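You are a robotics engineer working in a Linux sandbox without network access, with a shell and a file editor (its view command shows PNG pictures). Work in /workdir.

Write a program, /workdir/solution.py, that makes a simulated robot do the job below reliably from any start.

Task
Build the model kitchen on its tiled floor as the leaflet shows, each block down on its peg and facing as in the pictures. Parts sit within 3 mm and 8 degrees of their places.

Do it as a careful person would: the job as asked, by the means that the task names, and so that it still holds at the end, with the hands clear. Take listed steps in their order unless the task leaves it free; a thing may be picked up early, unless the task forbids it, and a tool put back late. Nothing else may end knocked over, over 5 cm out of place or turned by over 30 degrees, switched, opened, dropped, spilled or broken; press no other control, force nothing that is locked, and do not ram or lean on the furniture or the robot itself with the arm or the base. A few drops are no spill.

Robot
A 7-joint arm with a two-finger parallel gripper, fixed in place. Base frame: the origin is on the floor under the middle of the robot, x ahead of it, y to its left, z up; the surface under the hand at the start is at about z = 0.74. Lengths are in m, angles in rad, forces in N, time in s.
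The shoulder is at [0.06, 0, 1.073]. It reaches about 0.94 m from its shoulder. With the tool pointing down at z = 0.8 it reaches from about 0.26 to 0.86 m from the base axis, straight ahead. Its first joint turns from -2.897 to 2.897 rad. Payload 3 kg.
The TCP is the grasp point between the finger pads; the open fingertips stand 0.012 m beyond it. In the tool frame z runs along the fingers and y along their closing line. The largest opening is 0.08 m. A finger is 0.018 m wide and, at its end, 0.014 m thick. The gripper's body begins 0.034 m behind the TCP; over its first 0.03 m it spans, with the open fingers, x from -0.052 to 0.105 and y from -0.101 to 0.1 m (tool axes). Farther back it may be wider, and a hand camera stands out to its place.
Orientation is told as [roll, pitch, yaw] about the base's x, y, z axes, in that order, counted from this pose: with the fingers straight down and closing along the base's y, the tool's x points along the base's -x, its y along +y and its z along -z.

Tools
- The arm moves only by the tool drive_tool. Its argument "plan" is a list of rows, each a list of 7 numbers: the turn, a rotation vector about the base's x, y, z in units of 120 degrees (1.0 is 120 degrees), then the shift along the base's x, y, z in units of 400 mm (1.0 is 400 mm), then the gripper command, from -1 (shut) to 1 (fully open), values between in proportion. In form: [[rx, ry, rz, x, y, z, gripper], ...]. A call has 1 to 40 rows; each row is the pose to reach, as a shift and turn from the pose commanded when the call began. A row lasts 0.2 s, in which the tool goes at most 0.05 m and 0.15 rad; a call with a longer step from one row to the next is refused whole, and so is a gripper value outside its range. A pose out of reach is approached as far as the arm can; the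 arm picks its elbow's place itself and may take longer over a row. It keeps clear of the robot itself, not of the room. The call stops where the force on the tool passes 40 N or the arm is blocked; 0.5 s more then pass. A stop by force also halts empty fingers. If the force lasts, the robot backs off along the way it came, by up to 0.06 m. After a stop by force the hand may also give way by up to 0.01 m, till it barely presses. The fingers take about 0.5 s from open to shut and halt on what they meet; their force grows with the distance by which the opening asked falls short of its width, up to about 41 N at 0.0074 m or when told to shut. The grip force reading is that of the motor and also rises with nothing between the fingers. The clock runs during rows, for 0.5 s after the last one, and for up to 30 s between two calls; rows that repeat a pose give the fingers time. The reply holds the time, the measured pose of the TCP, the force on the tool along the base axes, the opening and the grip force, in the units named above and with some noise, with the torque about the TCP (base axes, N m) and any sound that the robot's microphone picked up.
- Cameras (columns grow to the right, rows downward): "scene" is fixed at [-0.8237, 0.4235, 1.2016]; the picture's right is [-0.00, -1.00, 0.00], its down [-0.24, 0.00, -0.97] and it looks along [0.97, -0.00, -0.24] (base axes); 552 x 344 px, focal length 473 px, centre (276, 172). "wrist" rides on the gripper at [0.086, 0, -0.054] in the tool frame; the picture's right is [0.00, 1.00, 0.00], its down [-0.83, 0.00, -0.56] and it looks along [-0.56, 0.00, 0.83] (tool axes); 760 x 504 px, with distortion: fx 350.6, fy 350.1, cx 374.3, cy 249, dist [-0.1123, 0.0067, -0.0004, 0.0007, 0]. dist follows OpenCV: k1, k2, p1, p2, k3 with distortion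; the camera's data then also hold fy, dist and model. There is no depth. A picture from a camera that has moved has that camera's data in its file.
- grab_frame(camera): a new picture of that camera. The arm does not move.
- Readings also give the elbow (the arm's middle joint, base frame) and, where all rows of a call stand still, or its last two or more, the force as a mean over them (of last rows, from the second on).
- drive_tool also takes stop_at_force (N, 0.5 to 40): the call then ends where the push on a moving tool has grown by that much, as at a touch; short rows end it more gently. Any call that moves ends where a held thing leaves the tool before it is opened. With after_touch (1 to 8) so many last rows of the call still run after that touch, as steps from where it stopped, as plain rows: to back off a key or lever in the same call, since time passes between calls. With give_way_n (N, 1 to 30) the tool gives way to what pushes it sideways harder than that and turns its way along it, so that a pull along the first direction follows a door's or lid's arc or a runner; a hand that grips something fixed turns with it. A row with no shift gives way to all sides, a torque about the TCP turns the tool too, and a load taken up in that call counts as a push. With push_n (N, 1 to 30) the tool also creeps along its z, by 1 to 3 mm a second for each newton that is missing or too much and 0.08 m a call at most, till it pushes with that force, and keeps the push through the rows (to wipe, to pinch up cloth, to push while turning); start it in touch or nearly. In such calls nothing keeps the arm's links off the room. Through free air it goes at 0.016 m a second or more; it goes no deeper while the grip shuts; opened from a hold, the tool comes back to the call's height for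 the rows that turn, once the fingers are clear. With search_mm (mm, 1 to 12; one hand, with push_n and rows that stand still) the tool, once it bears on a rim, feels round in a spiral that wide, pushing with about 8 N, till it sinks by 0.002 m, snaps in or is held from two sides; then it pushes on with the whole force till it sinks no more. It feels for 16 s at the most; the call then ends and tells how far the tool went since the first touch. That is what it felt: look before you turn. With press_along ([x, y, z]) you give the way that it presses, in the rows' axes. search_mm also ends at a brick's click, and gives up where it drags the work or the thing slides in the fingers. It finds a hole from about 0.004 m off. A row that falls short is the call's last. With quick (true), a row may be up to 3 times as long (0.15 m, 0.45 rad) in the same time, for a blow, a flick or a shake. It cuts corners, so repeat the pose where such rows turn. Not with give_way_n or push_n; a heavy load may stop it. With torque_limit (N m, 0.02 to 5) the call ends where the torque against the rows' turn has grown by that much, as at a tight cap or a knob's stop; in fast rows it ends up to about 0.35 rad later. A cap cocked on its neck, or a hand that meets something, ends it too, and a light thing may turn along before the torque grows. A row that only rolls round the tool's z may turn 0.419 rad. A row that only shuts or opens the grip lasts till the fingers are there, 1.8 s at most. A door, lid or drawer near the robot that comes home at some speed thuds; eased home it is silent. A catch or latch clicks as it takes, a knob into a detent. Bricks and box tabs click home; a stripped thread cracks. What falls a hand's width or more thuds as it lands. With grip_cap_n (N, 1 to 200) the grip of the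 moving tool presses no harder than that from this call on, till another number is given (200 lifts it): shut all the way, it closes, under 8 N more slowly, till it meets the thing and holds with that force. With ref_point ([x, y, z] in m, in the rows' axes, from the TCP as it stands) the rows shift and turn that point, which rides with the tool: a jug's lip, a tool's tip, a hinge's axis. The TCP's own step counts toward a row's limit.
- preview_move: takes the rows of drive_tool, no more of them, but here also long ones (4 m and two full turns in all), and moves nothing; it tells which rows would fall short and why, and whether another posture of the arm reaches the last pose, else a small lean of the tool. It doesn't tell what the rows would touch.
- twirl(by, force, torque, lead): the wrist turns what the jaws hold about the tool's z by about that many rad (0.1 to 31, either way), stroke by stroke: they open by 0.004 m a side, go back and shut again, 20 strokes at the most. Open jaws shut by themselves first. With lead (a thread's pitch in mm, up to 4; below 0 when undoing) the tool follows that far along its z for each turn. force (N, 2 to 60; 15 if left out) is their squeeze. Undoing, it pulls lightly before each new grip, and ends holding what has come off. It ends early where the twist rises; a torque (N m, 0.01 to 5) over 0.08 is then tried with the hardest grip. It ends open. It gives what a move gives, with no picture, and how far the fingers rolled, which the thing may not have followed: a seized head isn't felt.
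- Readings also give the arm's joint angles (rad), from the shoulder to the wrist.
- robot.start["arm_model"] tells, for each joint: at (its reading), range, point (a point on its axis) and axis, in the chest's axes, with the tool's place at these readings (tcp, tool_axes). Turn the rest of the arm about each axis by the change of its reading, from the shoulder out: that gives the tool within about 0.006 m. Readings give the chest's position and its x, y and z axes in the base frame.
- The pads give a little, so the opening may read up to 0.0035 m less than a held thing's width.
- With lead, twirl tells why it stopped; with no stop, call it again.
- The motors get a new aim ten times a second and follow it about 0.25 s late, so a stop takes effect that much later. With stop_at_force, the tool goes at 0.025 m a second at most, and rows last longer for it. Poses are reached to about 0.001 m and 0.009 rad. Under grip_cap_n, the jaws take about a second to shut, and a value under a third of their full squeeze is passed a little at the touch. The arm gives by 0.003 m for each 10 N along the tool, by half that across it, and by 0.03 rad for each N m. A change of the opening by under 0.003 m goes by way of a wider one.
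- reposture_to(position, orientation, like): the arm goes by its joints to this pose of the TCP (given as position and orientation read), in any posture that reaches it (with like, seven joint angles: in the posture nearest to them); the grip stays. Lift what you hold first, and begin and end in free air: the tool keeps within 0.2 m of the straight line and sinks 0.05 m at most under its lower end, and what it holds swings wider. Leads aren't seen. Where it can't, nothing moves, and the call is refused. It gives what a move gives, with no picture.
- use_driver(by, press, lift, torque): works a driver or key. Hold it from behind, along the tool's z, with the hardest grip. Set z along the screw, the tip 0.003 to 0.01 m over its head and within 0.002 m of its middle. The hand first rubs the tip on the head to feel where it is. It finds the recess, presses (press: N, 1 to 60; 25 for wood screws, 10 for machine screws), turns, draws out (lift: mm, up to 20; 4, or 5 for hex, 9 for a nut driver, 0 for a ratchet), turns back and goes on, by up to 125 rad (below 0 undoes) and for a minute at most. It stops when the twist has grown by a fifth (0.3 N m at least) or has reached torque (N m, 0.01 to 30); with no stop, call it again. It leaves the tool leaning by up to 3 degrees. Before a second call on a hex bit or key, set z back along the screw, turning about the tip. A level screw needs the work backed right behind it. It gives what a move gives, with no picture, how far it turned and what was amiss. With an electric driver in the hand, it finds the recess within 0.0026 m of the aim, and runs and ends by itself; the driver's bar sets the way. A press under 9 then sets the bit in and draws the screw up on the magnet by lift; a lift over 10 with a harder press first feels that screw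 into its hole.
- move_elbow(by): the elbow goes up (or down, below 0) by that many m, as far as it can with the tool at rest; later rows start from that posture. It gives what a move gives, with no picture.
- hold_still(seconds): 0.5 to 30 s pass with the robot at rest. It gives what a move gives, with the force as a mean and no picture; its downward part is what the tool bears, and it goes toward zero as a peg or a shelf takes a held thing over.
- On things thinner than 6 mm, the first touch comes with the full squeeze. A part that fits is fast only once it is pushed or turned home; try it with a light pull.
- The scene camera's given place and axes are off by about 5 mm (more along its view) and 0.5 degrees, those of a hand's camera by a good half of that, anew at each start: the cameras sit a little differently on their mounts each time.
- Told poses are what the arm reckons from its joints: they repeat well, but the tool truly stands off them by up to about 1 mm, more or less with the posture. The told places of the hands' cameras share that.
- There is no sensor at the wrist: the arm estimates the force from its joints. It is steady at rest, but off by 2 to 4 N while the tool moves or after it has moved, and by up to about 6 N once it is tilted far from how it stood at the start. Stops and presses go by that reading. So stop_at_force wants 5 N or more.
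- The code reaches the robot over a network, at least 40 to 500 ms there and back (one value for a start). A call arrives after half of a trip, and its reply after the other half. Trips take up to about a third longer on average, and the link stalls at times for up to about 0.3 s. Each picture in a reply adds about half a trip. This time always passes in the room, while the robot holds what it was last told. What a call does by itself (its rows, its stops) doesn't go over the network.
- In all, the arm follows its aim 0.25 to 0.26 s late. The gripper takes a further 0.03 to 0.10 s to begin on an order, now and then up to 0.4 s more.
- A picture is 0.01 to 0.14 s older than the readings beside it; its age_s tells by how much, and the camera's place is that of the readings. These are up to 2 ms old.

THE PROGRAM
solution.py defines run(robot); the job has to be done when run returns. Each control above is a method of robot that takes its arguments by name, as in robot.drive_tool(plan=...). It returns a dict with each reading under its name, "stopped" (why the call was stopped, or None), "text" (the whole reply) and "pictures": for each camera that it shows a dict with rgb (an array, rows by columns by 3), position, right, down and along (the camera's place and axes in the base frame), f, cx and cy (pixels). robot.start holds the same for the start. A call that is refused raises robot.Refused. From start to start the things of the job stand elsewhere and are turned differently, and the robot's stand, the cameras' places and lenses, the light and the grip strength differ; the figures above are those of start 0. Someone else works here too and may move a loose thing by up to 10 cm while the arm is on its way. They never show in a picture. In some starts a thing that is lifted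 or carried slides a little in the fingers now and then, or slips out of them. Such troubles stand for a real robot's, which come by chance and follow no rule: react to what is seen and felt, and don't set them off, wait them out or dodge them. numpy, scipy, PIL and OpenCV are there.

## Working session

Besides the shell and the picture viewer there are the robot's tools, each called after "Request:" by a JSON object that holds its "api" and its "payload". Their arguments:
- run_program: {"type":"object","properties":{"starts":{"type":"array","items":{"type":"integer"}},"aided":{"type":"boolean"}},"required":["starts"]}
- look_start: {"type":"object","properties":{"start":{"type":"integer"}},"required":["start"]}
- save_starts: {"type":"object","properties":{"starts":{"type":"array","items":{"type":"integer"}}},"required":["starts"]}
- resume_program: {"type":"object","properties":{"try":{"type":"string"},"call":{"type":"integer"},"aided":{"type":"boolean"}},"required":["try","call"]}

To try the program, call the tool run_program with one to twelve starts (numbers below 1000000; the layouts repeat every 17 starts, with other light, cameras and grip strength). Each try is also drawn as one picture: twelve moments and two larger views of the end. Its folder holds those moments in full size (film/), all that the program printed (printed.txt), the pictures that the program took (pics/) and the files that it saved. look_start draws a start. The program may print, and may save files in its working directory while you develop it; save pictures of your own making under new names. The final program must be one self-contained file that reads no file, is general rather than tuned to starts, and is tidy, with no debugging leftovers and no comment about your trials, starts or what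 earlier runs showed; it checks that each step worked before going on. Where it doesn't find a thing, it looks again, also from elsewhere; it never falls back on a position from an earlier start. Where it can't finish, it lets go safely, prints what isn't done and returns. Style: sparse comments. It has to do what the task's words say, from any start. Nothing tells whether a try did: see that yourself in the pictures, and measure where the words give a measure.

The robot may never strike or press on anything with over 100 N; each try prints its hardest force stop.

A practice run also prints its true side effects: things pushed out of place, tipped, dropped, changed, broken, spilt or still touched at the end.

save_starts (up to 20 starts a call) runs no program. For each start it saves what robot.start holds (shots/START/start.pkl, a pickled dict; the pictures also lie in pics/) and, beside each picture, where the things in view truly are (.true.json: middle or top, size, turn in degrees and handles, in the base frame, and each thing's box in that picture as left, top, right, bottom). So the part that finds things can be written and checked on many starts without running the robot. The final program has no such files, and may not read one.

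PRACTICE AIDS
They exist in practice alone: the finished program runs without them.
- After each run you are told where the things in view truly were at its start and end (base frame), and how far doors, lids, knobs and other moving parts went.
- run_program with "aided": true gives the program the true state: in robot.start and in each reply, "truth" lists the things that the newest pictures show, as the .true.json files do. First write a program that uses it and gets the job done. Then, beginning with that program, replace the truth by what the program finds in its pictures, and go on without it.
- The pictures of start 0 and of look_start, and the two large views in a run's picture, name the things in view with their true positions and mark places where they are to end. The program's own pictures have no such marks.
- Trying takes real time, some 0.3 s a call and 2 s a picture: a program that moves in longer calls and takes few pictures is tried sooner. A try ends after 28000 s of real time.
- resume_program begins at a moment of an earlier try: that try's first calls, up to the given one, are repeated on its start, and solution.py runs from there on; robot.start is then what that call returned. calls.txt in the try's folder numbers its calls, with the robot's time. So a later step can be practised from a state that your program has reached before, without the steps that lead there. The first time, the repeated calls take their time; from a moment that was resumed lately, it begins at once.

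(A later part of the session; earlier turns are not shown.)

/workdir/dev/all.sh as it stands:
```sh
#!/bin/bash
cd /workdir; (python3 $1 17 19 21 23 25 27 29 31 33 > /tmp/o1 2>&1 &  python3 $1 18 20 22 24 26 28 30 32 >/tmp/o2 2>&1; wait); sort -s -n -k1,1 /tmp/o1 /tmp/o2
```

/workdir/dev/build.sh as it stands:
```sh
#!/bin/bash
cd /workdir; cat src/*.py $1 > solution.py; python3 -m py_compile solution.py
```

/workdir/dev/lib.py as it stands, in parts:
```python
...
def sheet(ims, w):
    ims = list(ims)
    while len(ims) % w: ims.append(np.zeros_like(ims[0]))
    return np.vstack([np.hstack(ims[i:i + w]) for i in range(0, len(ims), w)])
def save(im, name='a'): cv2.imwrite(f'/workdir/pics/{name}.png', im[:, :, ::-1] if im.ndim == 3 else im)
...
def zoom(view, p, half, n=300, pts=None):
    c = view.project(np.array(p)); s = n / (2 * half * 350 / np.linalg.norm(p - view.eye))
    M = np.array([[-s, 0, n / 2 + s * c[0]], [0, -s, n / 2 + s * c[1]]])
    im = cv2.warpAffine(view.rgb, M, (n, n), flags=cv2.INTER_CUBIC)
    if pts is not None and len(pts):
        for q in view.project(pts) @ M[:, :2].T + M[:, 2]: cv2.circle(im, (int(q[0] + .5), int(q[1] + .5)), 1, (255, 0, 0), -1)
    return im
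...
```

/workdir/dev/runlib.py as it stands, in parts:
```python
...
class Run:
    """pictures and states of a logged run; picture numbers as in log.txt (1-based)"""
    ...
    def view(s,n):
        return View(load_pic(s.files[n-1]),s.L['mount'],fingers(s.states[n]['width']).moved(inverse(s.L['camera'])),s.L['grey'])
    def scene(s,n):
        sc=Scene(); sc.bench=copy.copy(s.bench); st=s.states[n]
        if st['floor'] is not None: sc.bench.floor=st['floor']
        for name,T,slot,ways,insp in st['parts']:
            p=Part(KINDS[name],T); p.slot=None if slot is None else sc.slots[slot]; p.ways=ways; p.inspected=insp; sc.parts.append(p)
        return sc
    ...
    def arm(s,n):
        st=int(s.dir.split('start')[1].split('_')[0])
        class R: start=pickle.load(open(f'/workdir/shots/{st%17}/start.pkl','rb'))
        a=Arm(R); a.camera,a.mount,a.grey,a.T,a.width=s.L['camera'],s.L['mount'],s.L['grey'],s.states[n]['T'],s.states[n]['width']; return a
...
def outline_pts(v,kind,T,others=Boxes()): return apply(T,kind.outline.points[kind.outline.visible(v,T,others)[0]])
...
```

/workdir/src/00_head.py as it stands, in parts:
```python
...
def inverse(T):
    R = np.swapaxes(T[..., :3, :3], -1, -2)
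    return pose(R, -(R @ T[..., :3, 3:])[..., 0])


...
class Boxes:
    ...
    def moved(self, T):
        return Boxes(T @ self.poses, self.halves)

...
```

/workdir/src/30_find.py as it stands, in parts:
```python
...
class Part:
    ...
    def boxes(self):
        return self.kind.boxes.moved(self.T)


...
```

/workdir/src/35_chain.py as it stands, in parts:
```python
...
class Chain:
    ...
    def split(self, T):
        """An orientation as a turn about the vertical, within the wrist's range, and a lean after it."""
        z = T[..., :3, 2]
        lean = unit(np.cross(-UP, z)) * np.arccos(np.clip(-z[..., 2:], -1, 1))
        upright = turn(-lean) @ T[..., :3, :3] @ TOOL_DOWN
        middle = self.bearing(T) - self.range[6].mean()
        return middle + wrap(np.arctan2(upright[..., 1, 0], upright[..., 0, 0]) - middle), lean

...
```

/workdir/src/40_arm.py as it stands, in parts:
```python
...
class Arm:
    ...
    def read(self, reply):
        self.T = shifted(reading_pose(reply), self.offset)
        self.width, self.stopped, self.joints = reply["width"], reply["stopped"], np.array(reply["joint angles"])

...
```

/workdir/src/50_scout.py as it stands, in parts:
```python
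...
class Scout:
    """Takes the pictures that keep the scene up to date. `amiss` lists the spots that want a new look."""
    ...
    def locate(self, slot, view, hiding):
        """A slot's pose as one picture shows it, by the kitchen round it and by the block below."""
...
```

```bash
cd /workdir; cat src/20_view.py
```

```text
# ---------------------------------------------------------------- pictures

HIDDEN, THING, WOOD, MAT = range(4)
WOOD_HUE, MAT_HUE = (0.073, -0.173), (-0.37, -0.153)


def tint(rgb):
    """Red and blue against green, as logarithms, and the logarithm of green."""
    r, g, b = np.moveaxis(np.log(np.asarray(rgb, np.float32) + 6), -1, 0)
    return np.stack([r - g, b - g, g], -1)


def has_hue(tints, hue, least, aside):
    along = tints[..., :2] @ np.float32(hue) / np.dot(hue, hue)
    return (along > least) & (along < 2.3) & (np.abs(tints[..., :2] @ unit(np.float32([-hue[1], hue[0]]))) < aside)


class View:
    """A picture with its camera. `mount` corrects the told place of the camera; `grey` is the tiled floor's tint."""

    def __init__(self, picture, mount=np.eye(4), blind=Boxes(), grey=None):
        self.rgb, self.grey = np.ascontiguousarray(picture["rgb"], dtype=np.uint8), grey
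        axes = Rotation.from_matrix(np.array([picture["right"], picture["down"], picture["along"]]).T).as_matrix()
        self.told = pose(axes, picture["position"])
        self.T = self.told @ mount
        self.focal = np.array([picture["f"], picture.get("fy", picture["f"])])
        self.centre = np.array([picture["cx"], picture["cy"]])
        self.dist = np.array(picture.get("dist", np.zeros(5)), dtype=float)
        self.size = np.array(self.rgb.shape[1::-1])
        self.free = cv2.circle(np.zeros(self.rgb.shape[:2], np.uint8), self.centre.astype(int), int(1.17 * self.focal[0]), 1, -1)
        self.free[self.silhouette(blind.moved(self.told))] = 0

    @property
    def eye(self):
        return self.T[:3, 3]

    def within(self, frame):
        """The same picture, for points that are given in another frame."""
        view = copy.copy(self)
        view.T = inverse(frame) @ self.T
        return view

    def project(self, points):
        q = (points - self.eye) @ self.T[:3, :3]
        depth = np.maximum(q[..., 2], 1e-4)
        x, y = np.clip(q[..., 0] / depth, -4, 4), np.clip(q[..., 1] / depth, -4, 4)
        k1, k2, p1, p2, k3 = self.dist
        r2 = np.minimum(x * x + y * y, 2.6)
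        gain = 1 + r2 * (k1 + r2 * (k2 + r2 * k3)) + 2 * (p1 * y + p2 * x)
        return np.stack([x * gain + p2 * r2, y * gain + p1 * r2], -1) * self.focal + self.centre

    def slope(self, points):
        """How the pixel of each point changes as the point moves: (n, 2, 3)."""
        uv = self.project(points[:, None] + np.vstack([np.zeros(3), np.eye(3) * 1e-5]))
        return np.swapaxes(uv[:, 1:] - uv[:, :1], 1, 2) / 1e-5

    def rays(self, uv):
        K = np.array([[self.focal[0], 0, self.centre[0]], [0, self.focal[1], self.centre[1]], [0, 0, 1]])
        xy = cv2.undistortPointsIter(np.reshape(uv, (-1, 1, 2)).astype(float), K, self.dist, None, None, (3, 30, 1e-6))
        return np.column_stack([xy[:, 0], np.ones(len(xy))]) @ self.T[:3, :3].T

    def on_level(self, uv, z):
        rays = self.rays(uv)
        return self.eye + rays * ((z - self.eye[2]) / np.minimum(rays[:, 2], -1e-3))[:, None]

    def silhouette(self, boxes):
        mask = np.zeros(self.rgb.shape[:2], np.uint8)
        for box in boxes.corners().reshape(-1, 8, 3):
            outline = self.project((box[:, None] + box).reshape(-1, 3) / 2)
            cv2.fillConvexPoly(mask, cv2.convexHull(np.clip(outline, -3000, 3000).astype(np.int32)), 1)
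        return mask > 0

    def lookup(self, image, uv):
        """The image's values at the nearest pixels, and 0 outside of it."""
        u, v = (uv[..., 0] + 0.5).astype(np.int32), (uv[..., 1] + 0.5).astype(np.int32)
        inside = (u >= 4) & (v >= 4) & (u < self.size[0] - 4) & (v < self.size[1] - 4)
        values = image[v * inside, u * inside]
        return values * inside.reshape(inside.shape + (1,) * (image.ndim - 2))

    def shows(self, uv):
        return self.lookup(self.free, uv) > 0

    def colours(self, uv):
        grid = np.reshape(uv, (len(uv), -1, 2)).astype(np.float32)
        values = cv2.remap(self.rgb, grid, None, cv2.INTER_LINEAR, borderMode=cv2.BORDER_REPLICATE)
        return values.reshape(uv.shape[:-1] + (3,)).astype(np.float32)

    def flattened(self, T, xs, ys):
        """The picture laid onto the plane z = 0 of a frame, and where it shows that plane."""
        uv = self.project(apply(T, grid(xs, ys, [0.0])[:, :, 0]))
        return self.colours(uv), self.shows(uv)

    def tints(self):
        return (tint(cv2.GaussianBlur(self.rgb.astype(np.float32), (0, 0), 1.0)) - self.grey).astype(np.float16)

    def cover(self):
        """Each pixel as HIDDEN by the hand, taken by a THING, or bare WOOD or MAT."""
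        tints = self.tints.astype(np.float32)
        return np.uint8(np.select([has_hue(tints, WOOD_HUE, 0.6, 0.1), has_hue(tints, MAT_HUE, 0.55, 0.13)], [WOOD, MAT], THING) * self.free)

    def edge_map(self):
        """At half size, for six directions: how near each pixel is to an edge that runs that way."""
        image = cv2.GaussianBlur(self.rgb.astype(np.float32), (0, 0), 1.1)
        image = np.log(image + 30)
        dx, dy = cv2.Sobel(image, -1, 1, 0), cv2.Sobel(image, -1, 0, 1)
        xx, yy, xy = (dx * dx).sum(2), (dy * dy).sum(2), (dx * dy).sum(2)
        power, angle = xx + yy, 0.5 * np.arctan2(2 * xy, xx - yy)
        crest = cv2.Canny(*(np.int16(1000 * np.sqrt(power) * f(angle)) for f in (np.cos, np.sin)), 60, 110, L2gradient=True)
        near_thing = cv2.dilate(cv2.morphologyEx(np.uint8(self.cover == THING), cv2.MORPH_OPEN, np.ones((3, 3))), np.ones((5, 5)))
        strength = 255 * power / (power + 0.035) * (crest > 0) * self.free * (0.35 + 0.65 * near_thing)
        layers = []
        for k in range(6):
            layer = np.uint8(strength * (np.abs(np.sin(angle - k * math.pi / 6)) > 0.92))
            for radius in range(7):
                shape = cv2.getStructuringElement(cv2.MORPH_CROSS if radius % 2 else cv2.MORPH_RECT, (3, 3))
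                layer = np.maximum(layer, cv2.subtract(cv2.dilate(layer, shape), 30))
            layers.append(np.where(self.free, np.maximum(layer, 1), 0)[::2, ::2])
        return np.pad(np.array(layers), ((0, 0), (1, 1), (1, 1)))

    def find_edges(self, points, tangents, thin, reach):
        """Searches across each model edge for an edge (or a thin dark line) in the picture.

        Returns the offsets in pixels, their strengths and how the offsets change as the points move."""
        uv, slope = self.project(points), self.slope(points)
        along = unit((slope @ tangents[..., None])[..., 0])
        across = along[:, ::-1] * (-1, 1)
        steps = np.arange(-math.ceil(reach) - 3, math.ceil(reach) + 4)
        strip = (uv[:, None, None] + steps[:, None, None] * across[:, None, None]
                 + np.array([-2.0, 0.0, 2.0])[:, None] * along[:, None, None])
        profile = self.colours(strip).sum(2) / 3
        level = profile[:, 2:-2].sum(2) / 3
        contrast = np.linalg.norm(profile[:, 3:-1] - profile[:, 1:-3], axis=2)
        dip = np.maximum((profile[:, 4:] + profile[:, :-4]).sum(2) / 3 - 2 * level, 0)
        contrast = np.where(thin[:, None], dip, contrast)
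        left, middle, right = contrast[:, :-2], contrast[:, 1:-1], contrast[:, 2:]
        offset = steps[3:-3] + np.clip(0.5 * (right - left) / np.maximum(2 * middle - left - right, 1e-6), -0.5, 0.5)
        ratio = (middle / (level[:, 1:-1] + 40) / 0.09) ** 2
        strength = ratio / (1 + ratio) * (middle >= left) * (middle >= right) * (np.abs(offset) <= reach)
        best = np.argmax(strength * ratio ** 0.1 * np.exp(-(offset / reach) ** 2), axis=1)
        rows = np.arange(len(best))
        return offset[rows, best], strength[rows, best], (across[:, None] @ slope)[:, 0]


class Outline:
    """Sample points along the edges of a shape, with the faces that meet there. Round things show only their silhouettes."""

    def __init__(self, boxes, spacing, lines=(), tubes=(), core=Boxes()):
        segments = []
        for T, half in zip(boxes.poses, boxes.halves):
            for a in range(3):
                for s, t in itertools.product((-1, 1), repeat=2):
                    n1, n2 = s * T[:3, (a + 1) % 3], t * T[:3, (a + 2) % 3]
                    middle = T[:3, 3] + n1 * half[(a + 1) % 3] + n2 * half[(a + 2) % 3]
                    if half[a] > 3.1 * MM:
                        segments.append((middle, T[:3, a] * half[a], n1, n2, False, False))
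        for start, end, normal, thin in lines:
            segments.append((np.add(start, end) * MM / 2, np.subtract(end, start) * MM / 2, normal, normal, thin, False))
        for start, end, radius in tubes:
            middle, half = np.add(start, end) * MM / 2, np.subtract(end, start) * MM / 2
            normals = turn(np.outer(np.arange(25) * math.pi / 12, unit(half))) @ (1, 0, 0)
            segments += [(middle + radius * MM * normals[k], half, normals[k - 1], normals[k + 1], False, True) for k in range(1, 24, 2)]
        rows = []
        for middle, half, *traits in segments:
            length = np.linalg.norm(half)
            n = max(2, round(2 * length / spacing))
            rows += [(middle + half * (1 - min(0.3, MM / length)) * ((2 * k + 1) / n - 1), half / length, *traits) for k in range(n)]
        self.points, self.tangents, self.n1, self.n2, self.thin, self.smooth = (np.array(column) for column in zip(*rows))
        self.solid, self.size = (boxes + core).grown(-0.3 * MM), len(rows) - 0.75 * self.smooth.sum()

    def near(self, point, radius):
        outline, kept = copy.copy(self), np.linalg.norm(self.points - point, axis=1) < radius
        for name in ("points", "tangents", "n1", "n2", "thin", "smooth"):
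            setattr(outline, name, getattr(self, name)[kept])
        return outline

    def visible(self, view, T, others=Boxes()):
        """Indices of the samples in sight, and which of those lie on the silhouette."""
        eye = apply(inverse(T), view.eye)
        sight = unit(eye - self.points)
        a, b = (sight * self.n1).sum(1), (sight * self.n2).sum(1)
        front, back = np.maximum(a, b), np.minimum(a, b)
        facing = np.where(self.smooth, front * back < 0, (front > 0.1) & (np.abs(back - 0.05) > 0.05))
        index = np.flatnonzero(facing & view.shows(view.project(apply(T, self.points))))
        if len(index):
            index = index[~(self.solid + others.moved(inverse(T))).hide(eye, self.points[index] + sight[index] * 0.6 * MM)]
        return index, back[index] < 0


def edge_rows(outline, T, view, index, reach, about):
    """Weighted linear equations for a small motion of T that brings its edges onto the picture's."""
    points = apply(T, outline.points[index])
    offset, strength, slope = view.find_edges(points, outline.tangents[index] @ T[:3, :3].T, outline.thin[index], reach)
    return np.hstack([slope, np.cross(points - about, slope)]), offset, strength


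def robust_step(J, offset, strength, scale, stiffness, pull):
    """Solves J step = offset, outliers aside, against springs that pull the step towards `pull`."""
    step = np.zeros(J.shape[1])
    for spread in (2.0, 1.3, 1.0, 1.0):
        weighted = J.T * (strength / (1 + ((offset - J @ step) / (scale * spread)) ** 2) ** 2)
        step = np.linalg.solve(weighted @ J + np.diag(stiffness), weighted @ offset + stiffness * pull)
    return step


LOOSE, SNUG, TIGHT = np.repeat([0.02, 0.4], 3), np.repeat([0.003, 0.08], 3), np.repeat([0.001, 0.01], 3)
SLIDING = np.array([1, 1, 0.01, 0.01, 0.01, 1])


def fit(outline, T, views, others=Boxes(), reaches=(6, 4, 3, 2), play=LOOSE):
    """Refines a pose on the edges in the views; `play` is how far each coordinate is expected to be off."""
    about = apply(T, outline.points.mean(0))
    total = np.zeros(6)
    for reach in reaches:
        seen = [(view, outline.visible(view, T, others)[0]) for view in views]
        rows = [edge_rows(outline, T, view, index, reach, about + total[:3]) for view, index in seen if len(index)]
        if not rows:
            break
        J, offset, strength = (np.concatenate(column) for column in zip(*rows))
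        step = robust_step(J, offset, strength, 0.4 * reach, (0.5 * reach / play) ** 2, -total)
        T = twisted(T, step, about + total[:3])
        total += step
    return T


def agreement(outline, T, views, others=Boxes(), reach=1.5):
    """The share of the edges in sight that the pictures bear out, and how much of them is in sight."""
    found = expected = 0.0
    for view in views:
        index, silhouette = outline.visible(view, T, others)
        if len(index):
            _, offset, strength = edge_rows(outline, T, view, index, reach + 0.5, T[:3, 3])
            weight = np.where(silhouette, 1.0, 0.5)
            found += weight @ (strength * np.exp(-0.5 * (offset / reach) ** 2))
            expected += weight.sum()
    return found / (expected + 1.0), expected


def support(outline, T, views, others):
    """Like the agreement, but higher for a pose that accounts for more edges."""
    share, amount = agreement(outline, T, views, others)
    return 1.6 * (share - 0.3) * amount / outline.size


BOX_EDGES = np.array([(i, j) for i, j in itertools.combinations(range(8), 2) if np.abs(CORNERS[i] - CORNERS[j]).sum() == 2])
EDGE_MIDDLES = CORNERS[BOX_EDGES].mean(1)


def rough_score(half, views, poses):
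    """For many poses of a box: how much of its edges lies near edges in the pictures."""
    if len(poses) > 3000:
        return np.concatenate([rough_score(half, views, poses[i:i + 3000]) for i in range(0, len(poses), 3000)])
    points = apply(poses, np.vstack([CORNERS, EDGE_MIDDLES]) * half)
    found, expected = np.zeros(len(poses)), np.full(len(poses), 30.0)
    for view in views:
        eye = ((view.eye - poses[:, None, :3, 3]) @ poses[:, :3, :3]).astype(np.float32)
        faces = ((eye * np.float32(EDGE_MIDDLES) > half) @ np.ones(3, np.float32))
        uv = np.float32(view.project(points) / 2 + 1.5)
        first, middle, last = uv[:, BOX_EDGES[:, 0]], uv[:, 8:], uv[:, BOX_EDGES[:, 1]]
        du, dv = np.moveaxis(last - first, -1, 0)
        weight = np.minimum(np.hypot(du, dv), 45) * np.float32([0, 1, 0.5])[faces.astype(int)]
        layer = np.rint(np.arctan2(dv, du) * (6 / math.pi) + 12).astype(np.int32) % 6
        _, rows, columns = view.edge_map.shape
        for at in (0.75 * first + 0.25 * middle, 0.25 * first + 0.75 * middle, 0.25 * last + 0.75 * middle, 0.75 * last + 0.25 * middle):
            u, v = np.clip(at[..., 0], 0, columns - 1).astype(np.int32), np.clip(at[..., 1], 0, rows - 1).astype(np.int32)
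            near = view.edge_map.take((layer * rows + v) * columns + u)
            found += (weight * near).sum(1) / 255
            expected += (weight * (near > 0)).sum(1)
    return found / expected


def climb(score, half, poses, spread, rounds=7, tries=40):
    """Moves each pose of a box to where its score is higher, by random steps that shrink."""
    random = np.random.default_rng(0)
    for k in range(rounds):
        steps = random.normal(size=(len(poses), tries, 6)) * np.repeat(spread, 3) * 0.76 ** k * (random.random((len(poses), tries, 6)) < 0.6)
        steps[:, 0] = 0
        pivots = apply(poses, random.uniform(-1, 1, (tries, 3)) * half)
        R = turn(steps[..., 3:].reshape(-1, 3)).reshape(len(poses), tries, 3, 3)
        moved = pose(R, pivots + steps[..., :3] - (R @ pivots[..., None])[..., 0]) @ poses[:, None]
        scores = score(moved.reshape(-1, 4, 4)).reshape(len(poses), tries)
        poses = moved[np.arange(len(poses)), scores.argmax(1)]
    return poses, scores.max(1)
```

```bash
cd /workdir; ls runs/024_start60 | head; grep -n "!!" runs/024_start60/log.txt; cat runs/024_start60/printed.txt; cat /tmp/plan.out
```

```text
calls.txt
film
film.png
log.pkl
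log.txt
pics
printed.txt
solution.py
115:# !! watch the cupboard is no longer where it was
859:# !! travel the arm did not get where it was sent
892:# !! travel the arm did not get where it was sent
927:# !! travel the arm did not get where it was sent
959:# !! travel the arm did not get where it was sent
994:# !! travel the arm did not get where it was sent
Trying again: the cupboard is no longer where it was.
Trying again: the arm did not get where it was sent.
Trying again: the arm did not get where it was sent.
Trying again: the arm did not get where it was sent.
Trying again: the arm did not get where it was sent.
Trying again: the arm did not get where it was sent.
Stopped: DEV abort. Not in place: island unit, island unit, island unit, island top, tap, scale.
t=1228 cpu=286 pics=154 open=6
```

```bash
cd /workdir; for r in runs/024_start*; do echo == $r; python3 - $r <<'EOF'
import sys,re
L=open(f'{sys.argv[1]}/log.txt').read().split('\n')
on=False
for l in L:
    if l.startswith('# take') or l.startswith('# inspect'): on='<tap' in l
    if on and l.startswith('#') and not l.startswith('#     ') and not l.startswith('# <') and not 'creep' in l and not l.startswith('# inspect'): print(re.sub(r' +',' ',l[2:170]))
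EOF
done 2>&1 | cut -c1-150
```

```text
== runs/024_start51
take <tap (412.0,66.7,-8.8 y-28.7 t2.0) riv0> grasp(w14 c0.32 at[ 0. 0. 10.] z[ 0. -0. -1.] x[ 0. 1. -0.])
check_hold => share 0.72 d [-0.4 0.2 -1.1] rot [-0. -0.7 -0. ]
put (16.5,-65.0,67.9 y-0.0 t0.0) slot
check_hold => share 0.73 d [-0.2 0. -1.4] rot [-0. -0.3 0. ]
lower (16.9,-65.6,68.3 y-0.2 t0.3) => 0.0008 (17.1,-65.7,69.2 y-0.6 t0.4)
misfit <tap (16.5,-65.0,67.9 y-0.0 t0.0) riv0> => (16.6,-65.8,68.2 y-0.3 t0.4) 0.6126 0.0009 
== runs/024_start52
take <tap (443.1,101.3,-8.6 y-8.9 t2.4) riv0> grasp(w14 c0.32 at[ 0. -3. 10.] z[ 0. 0.26 -0.97] x[ 0. -1. -0.3])
check_hold => share 0.62 d [-0.4 -0.1 -0.8] rot [ 0. 0.4 -0. ]
put (16.5,-65.0,67.9 y0.0 t0.0) slot
check_hold => share 0.79 d [-0.2 -0.2 -0.7] rot [ 0. 1.4 -0.1]
lower (17.1,-64.3,68.5 y0.3 t0.0) => 0.0057 (17.0,-65.2,74.2 y0.3 t0.1)
check_hold => share 0.74 d [-0.2 -0.3 -0.9] rot [ 0. 1.9 -0.1]
lower (17.1,-64.0,68.3 y0.5 t0.1) => 0.0067 (17.3,-64.3,75.0 y0.3 t0.5)
check_hold => share 0.77 d [-0.1 -0.2 -0.9] rot [-0. 2.1 -0.1]
lower (17.3,-64.1,68.0 y0.4 t0.1) => 0.0010 (16.6,-67.0,69.0 y0.5 t0.1)
misfit <tap (16.5,-65.0,67.9 y0.0 t0.0) riv0> => (16.8,-65.3,67.4 y0.4 t0.9) 0.8062 0.0008 
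== runs/024_start54
take <tap (478.8,61.1,-17.7 y103.5 t88.2) riv1> grasp(w14 c0.39 at[0. 8. 1.] z[ 0. -1. 0.] x[ 0. -0. -1.])
check_hold => share 0.59 d [-3. 0.2 1.4] rot [-0. 1.5 0. ]
put (369.1,20.6,-8.0 y60.0 t90.0) None
check_hold => share 0.72 d [-2.9 0.1 1.4] rot [-0. 1.7 0. ]
lower (369.1,20.6,-8.0 y60.0 t90.0) => -0.0010 (369.6,21.4,-9.0 y59.6 t90.0)
take <tap (366.8,22.8,-7.7 y59.0 t90.0) riv0> grasp(w14 c0.21 at[ 0. 11. 7.] z[ 0. -0.87 -0.5 ] x[ 0. -0.5 0.9])
check_hold => share 0.76 d [-0.7 0.3 0.4] rot [ 0. 0.3 -0. ]
put (369.1,20.6,-7.2 y60.0 t18.4) None
check_hold => share 0.77 d [-0.5 0.4 0.2] rot [0.1 0.5 0. ]
lower (369.1,20.6,-7.2 y60.0 t18.4) => 0.0009 (369.0,20.2,-6.3 y60.0 t18.5)
take <tap (367.8,21.3,-9.1 y59.8 t0.0) riv0> grasp(w14 c0.32 at[ 0. -0. 10.] z[ 0. 0. -1.] x[ 0. -1. -0.])
check_hold => share 0.69 d [-0.3 0.4 -0.5] rot [ 0.1 0. -0.1]
put (16.5,-65.0,67.9 y0.0 t0.0) slot
check_hold => share 0.87 d [-0.3 0.4 -0.4] rot [ 0.2 0.2 -0.1]
lower (16.8,-65.2,68.5 y-0.4 t0.2) => 0.0001 (17.2,-65.3,68.5 y-0.6 t0.4)
misfit <tap (16.5,-65.0,67.9 y0.0 t0.0) riv0> => (17.1,-65.1,67.7 y0.2 t0.2) 0.7009 0.0007 
== runs/024_start55
take <tap (223.3,106.4,-8.7 y-177.1 t0.5) riv0> grasp(w14 c0.30 at[ 0. -5. 10.] z[ 0. 0.26 -0.97] x[ 0. -1. -0.3])
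check_hold => share 0.64 d [-0.3 -0. -0.6] rot [-0. -0. 0.]
put (220.8,100.3,-9.1 y120.0 t0.0) None
check_hold => share 0.74 d [-0.3 -0.2 -0.5] rot [ 0. -0. -0.]
lower (220.8,100.3,-9.1 y120.0 t0.0) => 0.0006 (221.3,100.9,-8.5 y120.2 t0.3)
take <tap (220.4,100.2,-9.2 y119.4 t0.0) riv0> grasp(w14 c0.32 at[ 0. -0. 10.] z[ 0. 0. -1.] x[ 0. -1. -0.])
check_hold => share 0.70 d [ 0.3 0. -1.9] rot [ 0. 0.3 -0. ]
put (16.5,-65.0,67.9 y0.0 t0.0) slot
check_hold => share 0.84 d [ 0.4 0.1 -1.9] rot [ 0.1 0.9 -0.1]
lower (16.7,-64.8,68.2 y0.1 t0.1) => 0.0064 (16.8,-65.4,74.5 y0.2 t0.3)
check_hold => share 0.86 d [ 0.4 0. -1.9] rot [ 0.1 1.1 -0.2]
lower (16.7,-64.4,68.2 y0.2 t0.1) => 0.0068 (16.6,-64.2,75.0 y0.2 t0.3)
check_hold => share 0.86 d [ 0.4 0. -1.8] rot [ 0.1 1.2 -0.2]
lower (16.8,-64.6,68.1 y0.2 t0.3) => 0.0009 (17.7,-64.8,69.0 y-0.1 t0.4)
misfit <tap (16.5,-65.0,67.9 y0.0 t0.0) riv0> => (16.8,-65.6,67.3 y-0.0 t0.5) 0.6519 0.0010 
== runs/024_start56
take <tap (466.3,-16.4,-18.7 y144.5 t0.8) riv0> grasp(w14 c0.14 at[-11. 0. 10.] z[ 0.26 0. -0.97] x[1. 0. 0.3])
check_hold => share 0.64 d [-0.4 0.7 -0.1] rot [-0. -1. 0.]
put (16.5,-65.0,67.9 y-0.0 t0.0) slot
check_hold => share 0.73 d [-0.5 0.7 -0.2] rot [-0.1 -0.8 0. ]
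lower (17.8,-65.4,68.3 y-0.1 t0.6) => 0.0051 (17.8,-65.1,73.4 y0.1 t0.4)
check_hold => share 0.77 d [-0.8 0.7 0.1] rot [-0.2 -0.8 0. ]
lower (17.8,-65.4,68.8 y-0.0 t0.6) => 0.0040 (16.9,-65.3,72.8 y0.0 t0.6)
check_hold => share 0.75 d [-1. 0.7 0.3] rot [-0.3 -0.6 0.1]
lower (17.8,-65.4,68.9 y0.1 t0.6) => -0.0021 (17.2,-65.9,66.8 y-0.0 t0.5)
misfit <tap (16.5,-65.0,67.9 y-0.0 t0.0) riv0> => (17.6,-65.6,67.0 y0.0 t0.6) 0.7299 0.0016 
== runs/024_start58
take <tap (-19.4,-118.1,-8.5 y-116.9 t0.8) riv0> grasp(w4 c0.58 H at[ 0. 4. 25.] z[ 0. -0. -1.] x[ 0. 1. -0.])
check_hold => share 0.84 d [-0.2 0.3 -0. ] rot [ 0.7 -1.6 -1.3]
put (159.4,-79.4,-9.1 y-90.0 t0.0) None
check_hold => share 0.64 d [-0. 0.4 -0. ] rot [ 0.7 -1. -1.3]
lower (159.4,-79.4,-9.1 y-90.0 t0.0) => 0.0008 (159.8,-78.8,-8.3 y-89.7 t0.1)
take <tap (160.1,-78.7,-9.1 y-90.7 t0.0) riv0> grasp(w14 c0.32 at[ 0. 0. 10.] z[ 0. -0. -1.] x[ 0. 1. -0.])
check_hold => share 0.67 d [-0.3 0.5 -1.1] rot [ 0. 0.4 -0. ]
put (16.5,-65.0,67.9 y-0.0 t0.0) slot
check_hold => share 0.77 d [-0.1 0.4 -1.3] rot [ 0. 0.9 -0.1]
lower (18.0,-65.5,67.9 y0.2 t0.1) => 0.0061 (18.5,-65.6,73.9 y0.0 t0.3)
check_hold => share 0.76 d [ 0. 0.4 -1.3] rot [ 0. 1.1 -0.1]
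lower (17.7,-65.6,67.9 y0.1 t0.1) => 0.0062 (18.2,-65.5,74.1 y0.1 t0.2)
check_hold => share 0.78 d [ 0. 0.4 -1.3] rot [-0. 1.2 -0.2]
lower (18.1,-65.6,68.0 y0.0 t0.1) => 0.0012 (18.1,-66.0,69.2 y0.1 t0.4)
misfit <tap (16.5,-65.0,67.9 y-0.0 t0.0) riv0> => (16.0,-66.3,68.0 y-0.7 t0.6) 0.5920 0.0016 
== runs/024_start60
== runs/024_start62
take <tap (434.0,-65.1,-8.4 y-50.0 t2.3) riv0> grasp(w14 c0.32 at[ 0. 0. 10.] z[ 0. -0. -1.] x[ 0. 1. -0.])
check_hold => share 0.72 d [-0.2 0.5 -1.1] rot [-0. 0.1 0.1]
put (16.5,-65.0,67.9 y-0.0 t0.0) slot
check_hold => share 0.79 d [ 0. 0.6 -1.2] rot [-0. 1.4 0.1]
lower (17.5,-64.5,68.5 y-0.2 t0.2) => 0.0057 (17.5,-64.1,74.2 y-0.2 t0.5)
check_hold => share 0.81 d [ 0.1 0.6 -1.2] rot [-0.1 2. 0.2]
lower (17.6,-64.4,68.5 y-0.1 t0.1) => 0.0002 (17.5,-64.5,68.8 y-0.4 t0.1)
misfit <tap (16.5,-65.0,67.9 y-0.0 t0.0) riv0> => (16.1,-65.7,68.2 y-0.8 t0.3) 0.6601 0.0010 
== runs/024_start63
take <tap (73.3,-134.2,-18.5 y-0.9 t1.4) riv0> grasp(w14 c0.27 at[ 0. -4. 10.] z[ 0. -0.26 -0.97] x[ 0. -1. 0.3])
check_hold => share 0.81 d [ 0.4 -0.4 0.6] rot [-0.1 -1.3 0. ]
put (16.5,-65.0,67.9 y-0.0 t0.0) slot
check_hold => share 0.73 d [ 0.5 -0.5 0.3] rot [-0.2 -1.5 0. ]
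lower (16.8,-65.0,68.1 y-0.0 t0.4) => 0.0003 (16.8,-65.2,68.4 y0.3 t0.5)
misfit <tap (16.5,-65.0,67.9 y-0.0 t0.0) riv0> => (16.4,-65.2,67.5 y-0.1 t0.7) 0.4525 0.0006 
misfit <tap (16.5,-65.0,67.9 y-0.0 t0.0) riv0> => (16.4,-65.4,68.0 y-0.5 t1.2) 0.6218 0.0007 
== runs/024_start65
take <tap (221.9,-82.2,-8.9 y-94.7 t1.2) riv0> grasp(w14 c0.32 at[ 0. 0. 10.] z[ 0. -0. -1.] x[ 0. 1. -0.])
check_hold => share 0.60 d [-1.7 -0.2 0.4] rot [-0. 4.7 0. ]
put (16.5,-65.0,67.9 y-0.0 t0.0) slot
check_hold => share 0.70 d [-1.6 0. 0.2] rot [-0. 4.6 0. ]
lower (17.8,-65.7,67.5 y-0.1 t0.1) => 0.0051 (17.9,-65.9,72.6 y-0.3 t0.1)
check_hold => share 0.63 d [-1.5 0.1 0.1] rot [-0. 4.3 -0. ]
lower (18.5,-65.4,67.9 y-0.1 t0.1) => 0.0046 (18.4,-66.0,72.6 y-0.1 t0.1)
check_hold => share 0.65 d [-1.4 0.2 0. ] rot [-0. 4.1 -0. ]
lower (18.4,-65.3,68.0 y-0.1 t0.1) => 0.0046 (17.9,-65.0,72.6 y-1.4 t0.1)
check_hold => share 0.72 d [-1.3 0.3 -0.1] rot [-0. 3.7 -0. ]
lower (18.4,-66.0,68.1 y-0.2 t0.4) => 0.0045 (18.0,-66.2,72.6 y-0.2 t0.5)
!! put the tap did not go down
set_down 
check_hold => share 0.65 d [-1.1 0.3 -0.2] rot [-0.1 4. -0. ]
put (169.1,-69.5,-9.1 y-120.0 t0.0) None 0.0150
check_hold => share 0.71 d [-1. 0.3 -0.2] rot [-0.1 4. -0. ]
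lower (169.1,-69.5,-9.1 y-120.0 t0.0) => -0.0004 (169.3,-69.7,-9.5 y-120.3 t0.3)
take <tap (170.5,-70.6,-9.1 y-120.6 t0.0) riv0> grasp(w14 c0.32 at[ 0. -0. 10.] z[ 0. 0. -1.] x[ 0. -1. -0.])
check_hold => share 0.73 d [-0.1 0.7 0.3] rot [0. 0.2 0. ]
put (16.5,-65.0,67.9 y-0.0 t0.0) slot
check_hold => share 0.79 d [-0. 0.7 -0.2] rot [-0. 0.7 0. ]
lower (16.4,-65.5,68.1 y-0.4 t0.1) => 0.0067 (16.6,-65.2,74.8 y-0.4 t0.4)
check_hold => share 0.84 d [-0. 0.8 -0.1] rot [-0. 1.2 -0. ]
lower (16.5,-65.5,68.3 y-0.4 t0.2) => 0.0057 (16.5,-66.2,74.0 y-0.4 t0.1)
check_hold => share 0.82 d [-0.1 0.8 0. ] rot [-0. 1.7 -0.1]
lower (16.2,-65.0,68.5 y-0.3 t0.1) => 0.0002 (15.5,-67.4,68.7 y-0.4 t0.2)
misfit <tap (16.5,-65.0,67.9 y-0.0 t0.0) riv0> => (16.7,-65.5,67.4 y0.2 t0.7) 0.6798 0.0008 
== runs/024_start66
take <tap (475.4,152.3,-18.1 y-63.4 t2.3) riv0> grasp(w14 c0.14 at[11. 0. 10.] z[-0.26 0. -0.97] x[ 1. 0. -0.3])
check_hold => share 0.69 d [-0.7 0.7 -1.1] rot [ 0. -0.7 0. ]
put (328.8,70.6,-9.1 y-0.0 t0.0) None
check_hold => share 0.80 d [-0.7 0.8 -1.6] rot [ 0. -0.3 0. ]
lower (328.8,70.6,-9.1 y-0.0 t0.0) => 0.0011 (329.2,70.3,-8.0 y0.3 t0.3)
take <tap (327.6,70.8,-9.1 y0.6 t0.0) riv0> grasp(w14 c0.32 at[ 0. -0. 10.] z[ 0. 0. -1.] x[ 0. -1. -0.])
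check_hold => share 0.70 d [-0.2 0.7 -0.5] rot [ 0.1 0. -0. ]
put (16.5,-65.0,67.9 y-0.0 t0.0) slot
check_hold => share 0.86 d [-0.4 0.7 -0.3] rot [ 0.1 -0.3 -0. ]
lower (17.3,-64.2,68.1 y-0.2 t0.3) => 0.0053 (17.3,-64.7,73.4 y-0.0 t0.6)
check_hold => share 0.86 d [-0.7 0.7 -0.2] rot [ 0.1 -1.1 -0. ]
lower (17.1,-64.0,68.1 y-0.0 t0.2) => 0.0055 (17.1,-63.8,73.6 y-0.0 t0.2)
check_hold => share 0.87 d [-0.6 0.7 -0.4] rot [ 0. -1.6 0. ]
lower (17.4,-63.9,68.4 y0.1 t0.5) => 0.0009 (20.8,-65.6,69.2 y0.5 t0.9)
misfit <tap (16.5,-65.0,67.9 y-0.0 t0.0) riv0> => (18.3,-65.0,69.4 y-2.3 t17.6) 0.5873 0.0099 
misfit <tap (16.5,-65.0,67.9 y-0.0 t0.0) riv0> => (18.2,-65.7,70.5 y-1.4 t19.7) 0.6735 0.0104 
misfit <tap (16.5,-65.0,67.9 y-0.0 t0.0) riv0> => (18.3,-65.6,70.0 y-3.1 t17.5) 0.6674 0.0101 
!! verify the tap does not sit right
take <tap (13.6,-63.2,67.9 y-2.5 t16.7) riv0> grasp(w4 c0.58 H at[ 0. 3. 25.] z[ 0. 0. -1.] x[ 0. -1. -0.])
absent <tap (14.5,-63.5,68.6 y-1.4 t17.7) riv0> => False 0.37 0.26
check_hold => share 0.72 d [-0.3 0.2 -0.8] rot [ 2.5 -0.8 2.3]
put (168.9,-39.5,-9.1 y60.0 t0.0) None
check_hold => share 0.72 d [-0.6 0.7 -0.2] rot [ 2.6 -1.6 2.3]
lower (168.9,-39.5,-9.1 y60.0 t0.0) => -0.0019 (168.8,-39.2,-11.0 y60.2 t0.2)
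take <tap (170.9,-39.7,-9.1 y64.0 t0.0) riv0> grasp(w14 c0.32 at[ 0. -0. 10.] z[ 0. 0. -1.] x[ 0. -1. -0.])
check_hold => share 0.76 d [-0.7 0.8 -0.5] rot [ 0.2 -0.2 -0. ]
put (16.5,-65.0,67.9 y-0.0 t0.0) slot
check_hold => share 0.81 d [-0.9 0.8 -0.4] rot [ 0.2 -0.2 -0. ]
lower (16.5,-64.8,68.5 y-0.2 t0.1) => 0.0045 (16.1,-64.2,73.0 y-0.0 t0.3)
check_hold => share 0.83 d [-0.8 0.9 -0.8] rot [ 0.3 -0.8 -0.1]
lower (16.4,-64.5,68.3 y-0.1 t0.2) => 0.0000 (17.0,-65.1,68.3 y0.1 t0.3)
misfit <tap (16.5,-65.0,67.9 y-0.0 t0.0) riv0> => (17.1,-65.7,67.3 y0.1 t0.6) 0.6205 0.0012 
== runs/024_start67
recover 
update [ 0.00772517 -0.06565482] [0.48772517 0.41434518] => None missing []
take <tap (248.1,217.0,-18.5 y31.5 t90.5) riv1> grasp(w14 c0.32 at[ 8. 0. -4.] z[-1. 0. 0.] x[-0. 0. -1.])
check_hold => share 0.80 d [ 0.4 -0.1 2.1] rot [-0. -2.1 0. ]
put (379.9,30.5,-8.0 y-24.3 t90.0) None
check_hold => share 0.67 d [0.5 0.1 2.2] rot [-0. -2.8 0. ]
lower (379.9,30.5,-8.0 y-24.3 t90.0) => -0.0020 (379.6,30.7,-10.0 y-31.3 t90.4)
take <tap (376.9,32.4,-8.2 y-99.0 t90.3) riv0> grasp(w14 c0.21 at[11. 0. 7.] z[-0.87 0. -0.5 ] x[-0.5 0. 0.9])
check_hold => share 0.78 d [-0.3 -0. -0.4] rot [ 0. -0.5 -0. ]
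put (259.9,-9.6,-7.2 y90.0 t18.4) None
check_hold => share 0.85 d [-3. 0.3 2.3] rot [0. 0.9 0. ]
lower (259.9,-9.6,-7.2 y90.0 t18.4) => -0.0010 (262.2,-1.8,-8.4 y89.9 t19.7)
take <tap (260.4,-4.8,-9.1 y99.8 t0.0) riv0> grasp(w14 c0.32 at[ 0. -0. 10.] z[ 0. 0. -1.] x[ 0. -1. -0.])
absent <tap (260.4,-4.9,-9.2 y96.4 t0.0) riv0> => False 0.43 0.26
check_hold => share 0.79 d [-0.2 0.3 -1.1] rot [0. 0.9 0. ]
put (16.5,-65.0,67.9 y0.0 t0.0) slot
check_hold => share 0.84 d [-0.4 0.3 -0.4] rot [ 0. 0.4 -0. ]
lower (16.1,-64.5,68.1 y0.1 t0.3) => 0.0063 (16.0,-64.7,74.4 y-0.1 t0.6)
check_hold => share 0.83 d [-0.6 0.3 -0.3] rot [ 0.1 0.3 -0.1]
lower (16.3,-64.4,68.0 y0.0 t0.3) => 0.0064 (15.9,-64.7,74.5 y-0.1 t0.4)
check_hold => share 0.84 d [-0.9 0.3 -0.2] rot [ 0. 0.2 -0.1]
lower (16.6,-64.2,68.2 y0.1 t0.2) => 0.0002 (17.0,-65.1,68.4 y0.2 t0.2)
misfit <tap (16.5,-65.0,67.9 y0.0 t0.0) riv0> => (16.8,-65.2,67.5 y0.4 t0.3) 0.7342 0.0006 
```

```bash
cd /workdir; cat dev/runlib.py; cat /tmp/plan.out | cut -c1-250; dev/build.sh ""; cp /tmp/plan.out /tmp/plan_old.out; (dev/all.sh dev/plan.py > /tmp/plan_new.out 2>&1 &) ; head -5 dev/det.py; cat dev/lib.py | head -20
```

```text
exec(open('/workdir/dev/lib.py').read())
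KINDS={s.kind.name:s.kind for s in leaflet_steps()}
class Run:
    """pictures and states of a logged run; picture numbers as in log.txt (1-based)"""
    def __init__(s,name):
        s.dir=glob.glob(f'/workdir/runs/{name}')[0]; s.L=pickle.load(open(s.dir+'/log.pkl','rb'))
        s.files=[f for f in sorted(glob.glob(s.dir+'/pics/*wrist.png'),key=lambda f:int(f.split('/')[-1].split('_')[0]))][1:]
        s.bench=Bench.__new__(Bench)
        for k,v in s.L['bench'].items(): setattr(s.bench,k,Boxes(*v) if isinstance(v,tuple) else v)
        s.states={st['pic']:st for st in s.L['states']}
    def view(s,n):
        return View(load_pic(s.files[n-1]),s.L['mount'],fingers(s.states[n]['width']).moved(inverse(s.L['camera'])),s.L['grey'])
    def scene(s,n):
        sc=Scene(); sc.bench=copy.copy(s.bench); st=s.states[n]
        if st['floor'] is not None: sc.bench.floor=st['floor']
        for name,T,slot,ways,insp in st['parts']:
            p=Part(KINDS[name],T); p.slot=None if slot is None else sc.slots[slot]; p.ways=ways; p.inspected=insp; sc.parts.append(p)
        return sc
    def part(s,sc,name,k=0): return [p for p in sc.parts if p.kind.name==name][k]
    def arm(s,n):
        st=int(s.dir.split('start')[1].split('_')[0])
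        class R: start=pickle.load(open(f'/workdir/shots/{st%17}/start.pkl','rb'))
        a=Arm(R); a.camera,a.mount,a.grey,a.T,a.width=s.L['camera'],s.L['mount'],s.L['grey'],s.states[n]['T'],s.states[n]['width']; return a
    def fmt(s,T):
        L=inverse(s.bench.floor)@T
        return f'({L[0,3]*1000:.1f},{L[1,3]*1000:.1f},{L[2,3]*1000:.1f} y{math.degrees(heading(L)):.1f} t{math.degrees(math.acos(np.clip(L[2,2],-1,1))):.1f})'
def outline_pts(v,kind,T,others=Boxes()): return apply(T,kind.outline.points[kind.outline.visible(v,T,others)[0]])
def cover_zoom(v,p,half,n=300):
    w=copy.copy(v); w.rgb=np.uint8([[0,0,0],[255,255,255],[200,140,60],[0,150,60]])[v.cover]; return zoom(w,p,half,n)
17 92s ! isl>(258,90):6.3/0/0 spl:3.4/15/15 isl>(189,-69):0.7/15/15 isl>(-180,-79):9.3/16/30 islP:7.7/0/0 isl:4.6/0/0 sca>(228,100):5.5/19/30
18 95s ! isl>(-589,-69):6.8/0/0 hob>(-509,20)P:9.7/15/15 lar>(220,100):1.5/30/30 isl>(60,-49):6.7/0/0 islP:6.0/0/0 isl>(300,-19):1.8/4/15 isl:4.4/0/0 tap:3.6/15/15 sca>(230,50):6.1/30/30
19 60s wid>(2,0):2.7/30/41 low>(-277,-39):1.8/13/30 fri>(542,-79):5.4/15/15 fri:4.2/30/60 isl>(62,-49):6.5/0/0 islP:6.1/0/0 isl>(-247,110)P:15.1/15/15 isl:4.0/0/0 sca>(232,80):4.3/15/15
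20 82s ! isl>(251,-39):7.0/0/0 hoo>(-388,-79):7.5/0/0 hoo>(-398,-79):3.6/30/60 ove>(-118,160):1.7/0/0 cof>(-388,160):3.2/45/45 isl>(251,100):1.3/15/15 isl>(-188,-49):9.3/0/0 islP:8.1/0/0 isl>(401,-69):1.9/0/0 isl:4.1/0/0 tap>(381,20):9.5/0/0 tap>(381
21 68s ! isl>(240,-39):5.6/0/0 hob:3.1/0/0 ove>(-259,50):3.5/27/45 spl>(540,-89):10.8/0/0 spl>(90,-49):4.8/30/60 fri>(510,60):2.7/15/67 lar>(190,40):2.0/7/45 lar>(540,-39)SKEW:8.8/30/30 isl>(70,-49):6.8/0/0 islP:6.3/0/0 isl:4.0/0/0 tap>(220,100):4.0/
22 53s ! isl>(-571,-89):7.4/0/0 ! sca>(178,-79):5.0/0/0 low>(-191,-29):1.7/0/0 cof>(-351,130):1.5/15/15 isl>(28,-9):7.1/0/0 islP:5.6/0/0 isl>(288,70):1.9/1/15 isl:4.4/0/0 tap:4.9/15/15
23 45s low>(367,-80)SKEW:4.8/15/15 isl>(67,-52):7.1/15/15 islP:6.2/0/0 isl>(-302,-34):1.9/2/15 isl:4.5/0/0
24 53s ! isl>(240,20)P:15.2/0/0 ! tap>(160,-79)H:4.6/0/0 low>(-119,150):1.5/0/0 low>(100,-29):3.4/15/15 ove>(-349,70):7.2/0/0 ove>(-349,70):2.8/30/60 isl>(300,130):0.8/0/0 isl>(70,-49):8.0/30/30 islP:6.3/0/0 isl:4.0/0/0 sca:5.5/15/15
25 61s ! isl>(-259,80)P:14.8/0/0 spl>(-599,-70):9.4/0/0 spl:5.4/45/45 ove>(-389,-19):5.0/15/15 isl>(60,-39):6.6/0/0 islP:6.1/0/0 isl:4.7/0/0 sca>(260,-79):6.2/15/15
26 75s ! isl>(-561,60):7.5/0/0 ove>(-91,160):1.2/0/0 low>(-271,120):1.2/0/0 low>(-191,-59):1.4/15/15 spl>(498,-80):10.7/15/15 spl:5.3/45/45 isl>(368,69):1.9/17/30 lar>(518,-80):8.6/15/15 lar>(258,60):2.3/30/60 isl>(68,-49):6.7/0/0 islP:6.3/0/0 isl:4.
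27 51s ! isl>(-329,-20):5.9/0/0 cof:3.1/30/30 lar>(99,170):1.7/13/45 isl>(70,-49):6.9/0/0 islP:6.3/0/0 isl>(260,50):2.2/12/30 isl:4.0/0/0 tap>(259,60)H:8.4/30/30
28 63s ! isl>(-281,150)P:17.0/19/30 low:4.4/30/30 ove>(-191,-9):2.9/15/15 cof:3.4/45/45 cup>(-81,170):1.0/12/30 fri>(588,-49):6.1/30/30 fri>(408,30):2.7/30/60 lar>(88,170):1.7/21/60 isl>(68,-49):6.7/0/0 islP:6.3/0/0 isl>(238,120):1.9/15/15 isl:4.1/0/
29 51s ! isl>(-542,-40):6.6/0/0 low>(-412,0):1.5/0/0 isl>(237,130):0.8/0/0 isl>(27,-9):6.8/0/0 islP:5.5/0/0 isl:4.4/0/0 sca>(277,-39):3.5/0/0
30 45s ! isl>(540,-79):6.6/0/0 ove>(-409,-49):4.6/45/45 isl>(90,-49):8.3/15/15 islP:6.8/0/0 isl:4.4/0/0 tap>(370,110):10.3/15/15 tap>(330,60):4.9/30/42
31 60s ! isl>(-250,110)P:13.9/0/0 low>(-140,150):2.5/22/15 cup>(-380,100):3.2/45/45 isl>(289,60):1.0/15/15 fri>(-380,-29):10.2/45/45 fri>(-290,-59):2.1/30/60 isl>(29,-9):6.4/0/0 islP:5.7/0/0 isl:4.4/0/0 sca>(229,130):5.4/30/30
32 49s low>(-210,-19):1.5/15/15 lar>(559,-79):7.4/15/15 lar:3.5/30/60 isl>(69,-49):8.3/13/0 islP:6.3/0/0 isl>(299,-19):1.6/0/0 isl>(218,70)P:16.2/15/15 isl:4.0/0/0 tap:3.2/0/0
33 50s ! isl>(-560,-79):6.7/0/0 low>(-110,160):1.0/0/0 hoo>(-190,-29):4.8/15/62 isl>(-210,-59):1.0/15/15 isl>(99,-49):8.1/30/30 islP:7.1/0/0 isl:4.4/0/0 tap>(359,-69):10.1/0/0 tap:6.1/45/45
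exec(open('dev/lib.py').read())
KINDS={s.kind.name:s.kind for s in leaflet_steps()}
def bench_of(s):
    L=survey(s); V=L['views']; g=floor_grey(V[:4],L['floor'])
    for v in V: v.grey=g
import os
os.environ['OMP_NUM_THREADS']=os.environ['OPENBLAS_NUM_THREADS']='1'
import glob, json, pickle, sys, time
for _f in sorted(glob.glob('/workdir/src/*.py')):
    exec(compile(open(_f).read(), _f, 'exec'), globals())
np.set_printoptions(precision=4, suppress=True, linewidth=170)
def load_pic(png):
    d = json.load(open(png[:-4] + '.json')); d['rgb'] = cv2.imread(png)[:, :, ::-1].copy(); return d
def run_pics(run): return [load_pic(f) for f in sorted(glob.glob(f'/workdir/runs/{run}/pics/*wrist.png'))]
def truth(s): return json.load(open(f'/workdir/shots/{s%17}/pics/000_scene.true.json'))['things']
def sheet(ims, w):
    ims = list(ims)
    while len(ims) % w: ims.append(np.zeros_like(ims[0]))
    return np.vstack([np.hstack(ims[i:i + w]) for i in range(0, len(ims), w)])
def save(im, name='a'): cv2.imwrite(f'/workdir/pics/{name}.png', im[:, :, ::-1] if im.ndim == 3 else im)
def rectify(view, T, xr, yr, res):
    U, V = np.meshgrid(np.arange(xr[0], xr[1], res), np.arange(yr[1], yr[0], -res))
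    uv = view.project(apply(T, np.stack([U, V, 0 * U], -1))).astype(np.float32)
    return cv2.remap(view.rgb, uv, None, cv2.INTER_CUBIC)
def zoom(view, p, half, n=300, pts=None):
```

```bash
cd /workdir; cat > dev/tap.py <<'EOF'
exec(open('dev/runlib.py').read())
import re
ims=[]
for s in (52,55,58,66,67,54):
    R=Run(f'024_start{s}'); L=open(R.dir+'/log.txt').read().split('\n')
    i=[k for k,l in enumerate(L) if l.startswith('# put (16.5,-65.0')][0]
    n=int([l for l in L[i:] if ' pic ' in l][0].split()[-1])
    v=R.view(n); sc=R.scene(n); st=R.states[n]; arm=R.arm(n); slot=[x for x in sc.slots if x.kind is TAP][0]
    load=TAP.boxes.moved(arm.T@st['hold'])
    G=Scout(arm,sc).locate(slot,v,load)
    top=G@inverse(slot.T)@slot.on.T
    pts=np.vstack([outline_pts(v,ISLAND_TOP,top,load),outline_pts(v,TAP,v.told@inverse(arm.camera)@st['hold'])])
    ims.append(zoom(v,G[:3,3]+.012*UP,.03,480,pts))
save(sheet(ims,3))
EOF
sed -n 20,30p dev/lib.py; python3 dev/tap.py
```

```text
def zoom(view, p, half, n=300, pts=None):
    c = view.project(np.array(p)); s = n / (2 * half * 350 / np.linalg.norm(p - view.eye))
    M = np.array([[-s, 0, n / 2 + s * c[0]], [0, -s, n / 2 + s * c[1]]])
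    im = cv2.warpAffine(view.rgb, M, (n, n), flags=cv2.INTER_CUBIC)
    if pts is not None and len(pts):
        for q in view.project(pts) @ M[:, :2].T + M[:, 2]: cv2.circle(im, (int(q[0] + .5), int(q[1] + .5)), 1, (255, 0, 0), -1)
    return im
def mount_of(x): return pose(turn(x[:3]), x[3:6])

CAMERA = pose(Rotation.from_matrix([[0, -0.8265, -0.5629], [1, 0, 0], [0, -0.5629, 0.8265]]).as_matrix(), (0.0864, 0, -0.0545))
def blind(w=.08): return fingers(w).moved(inverse(CAMERA))
```

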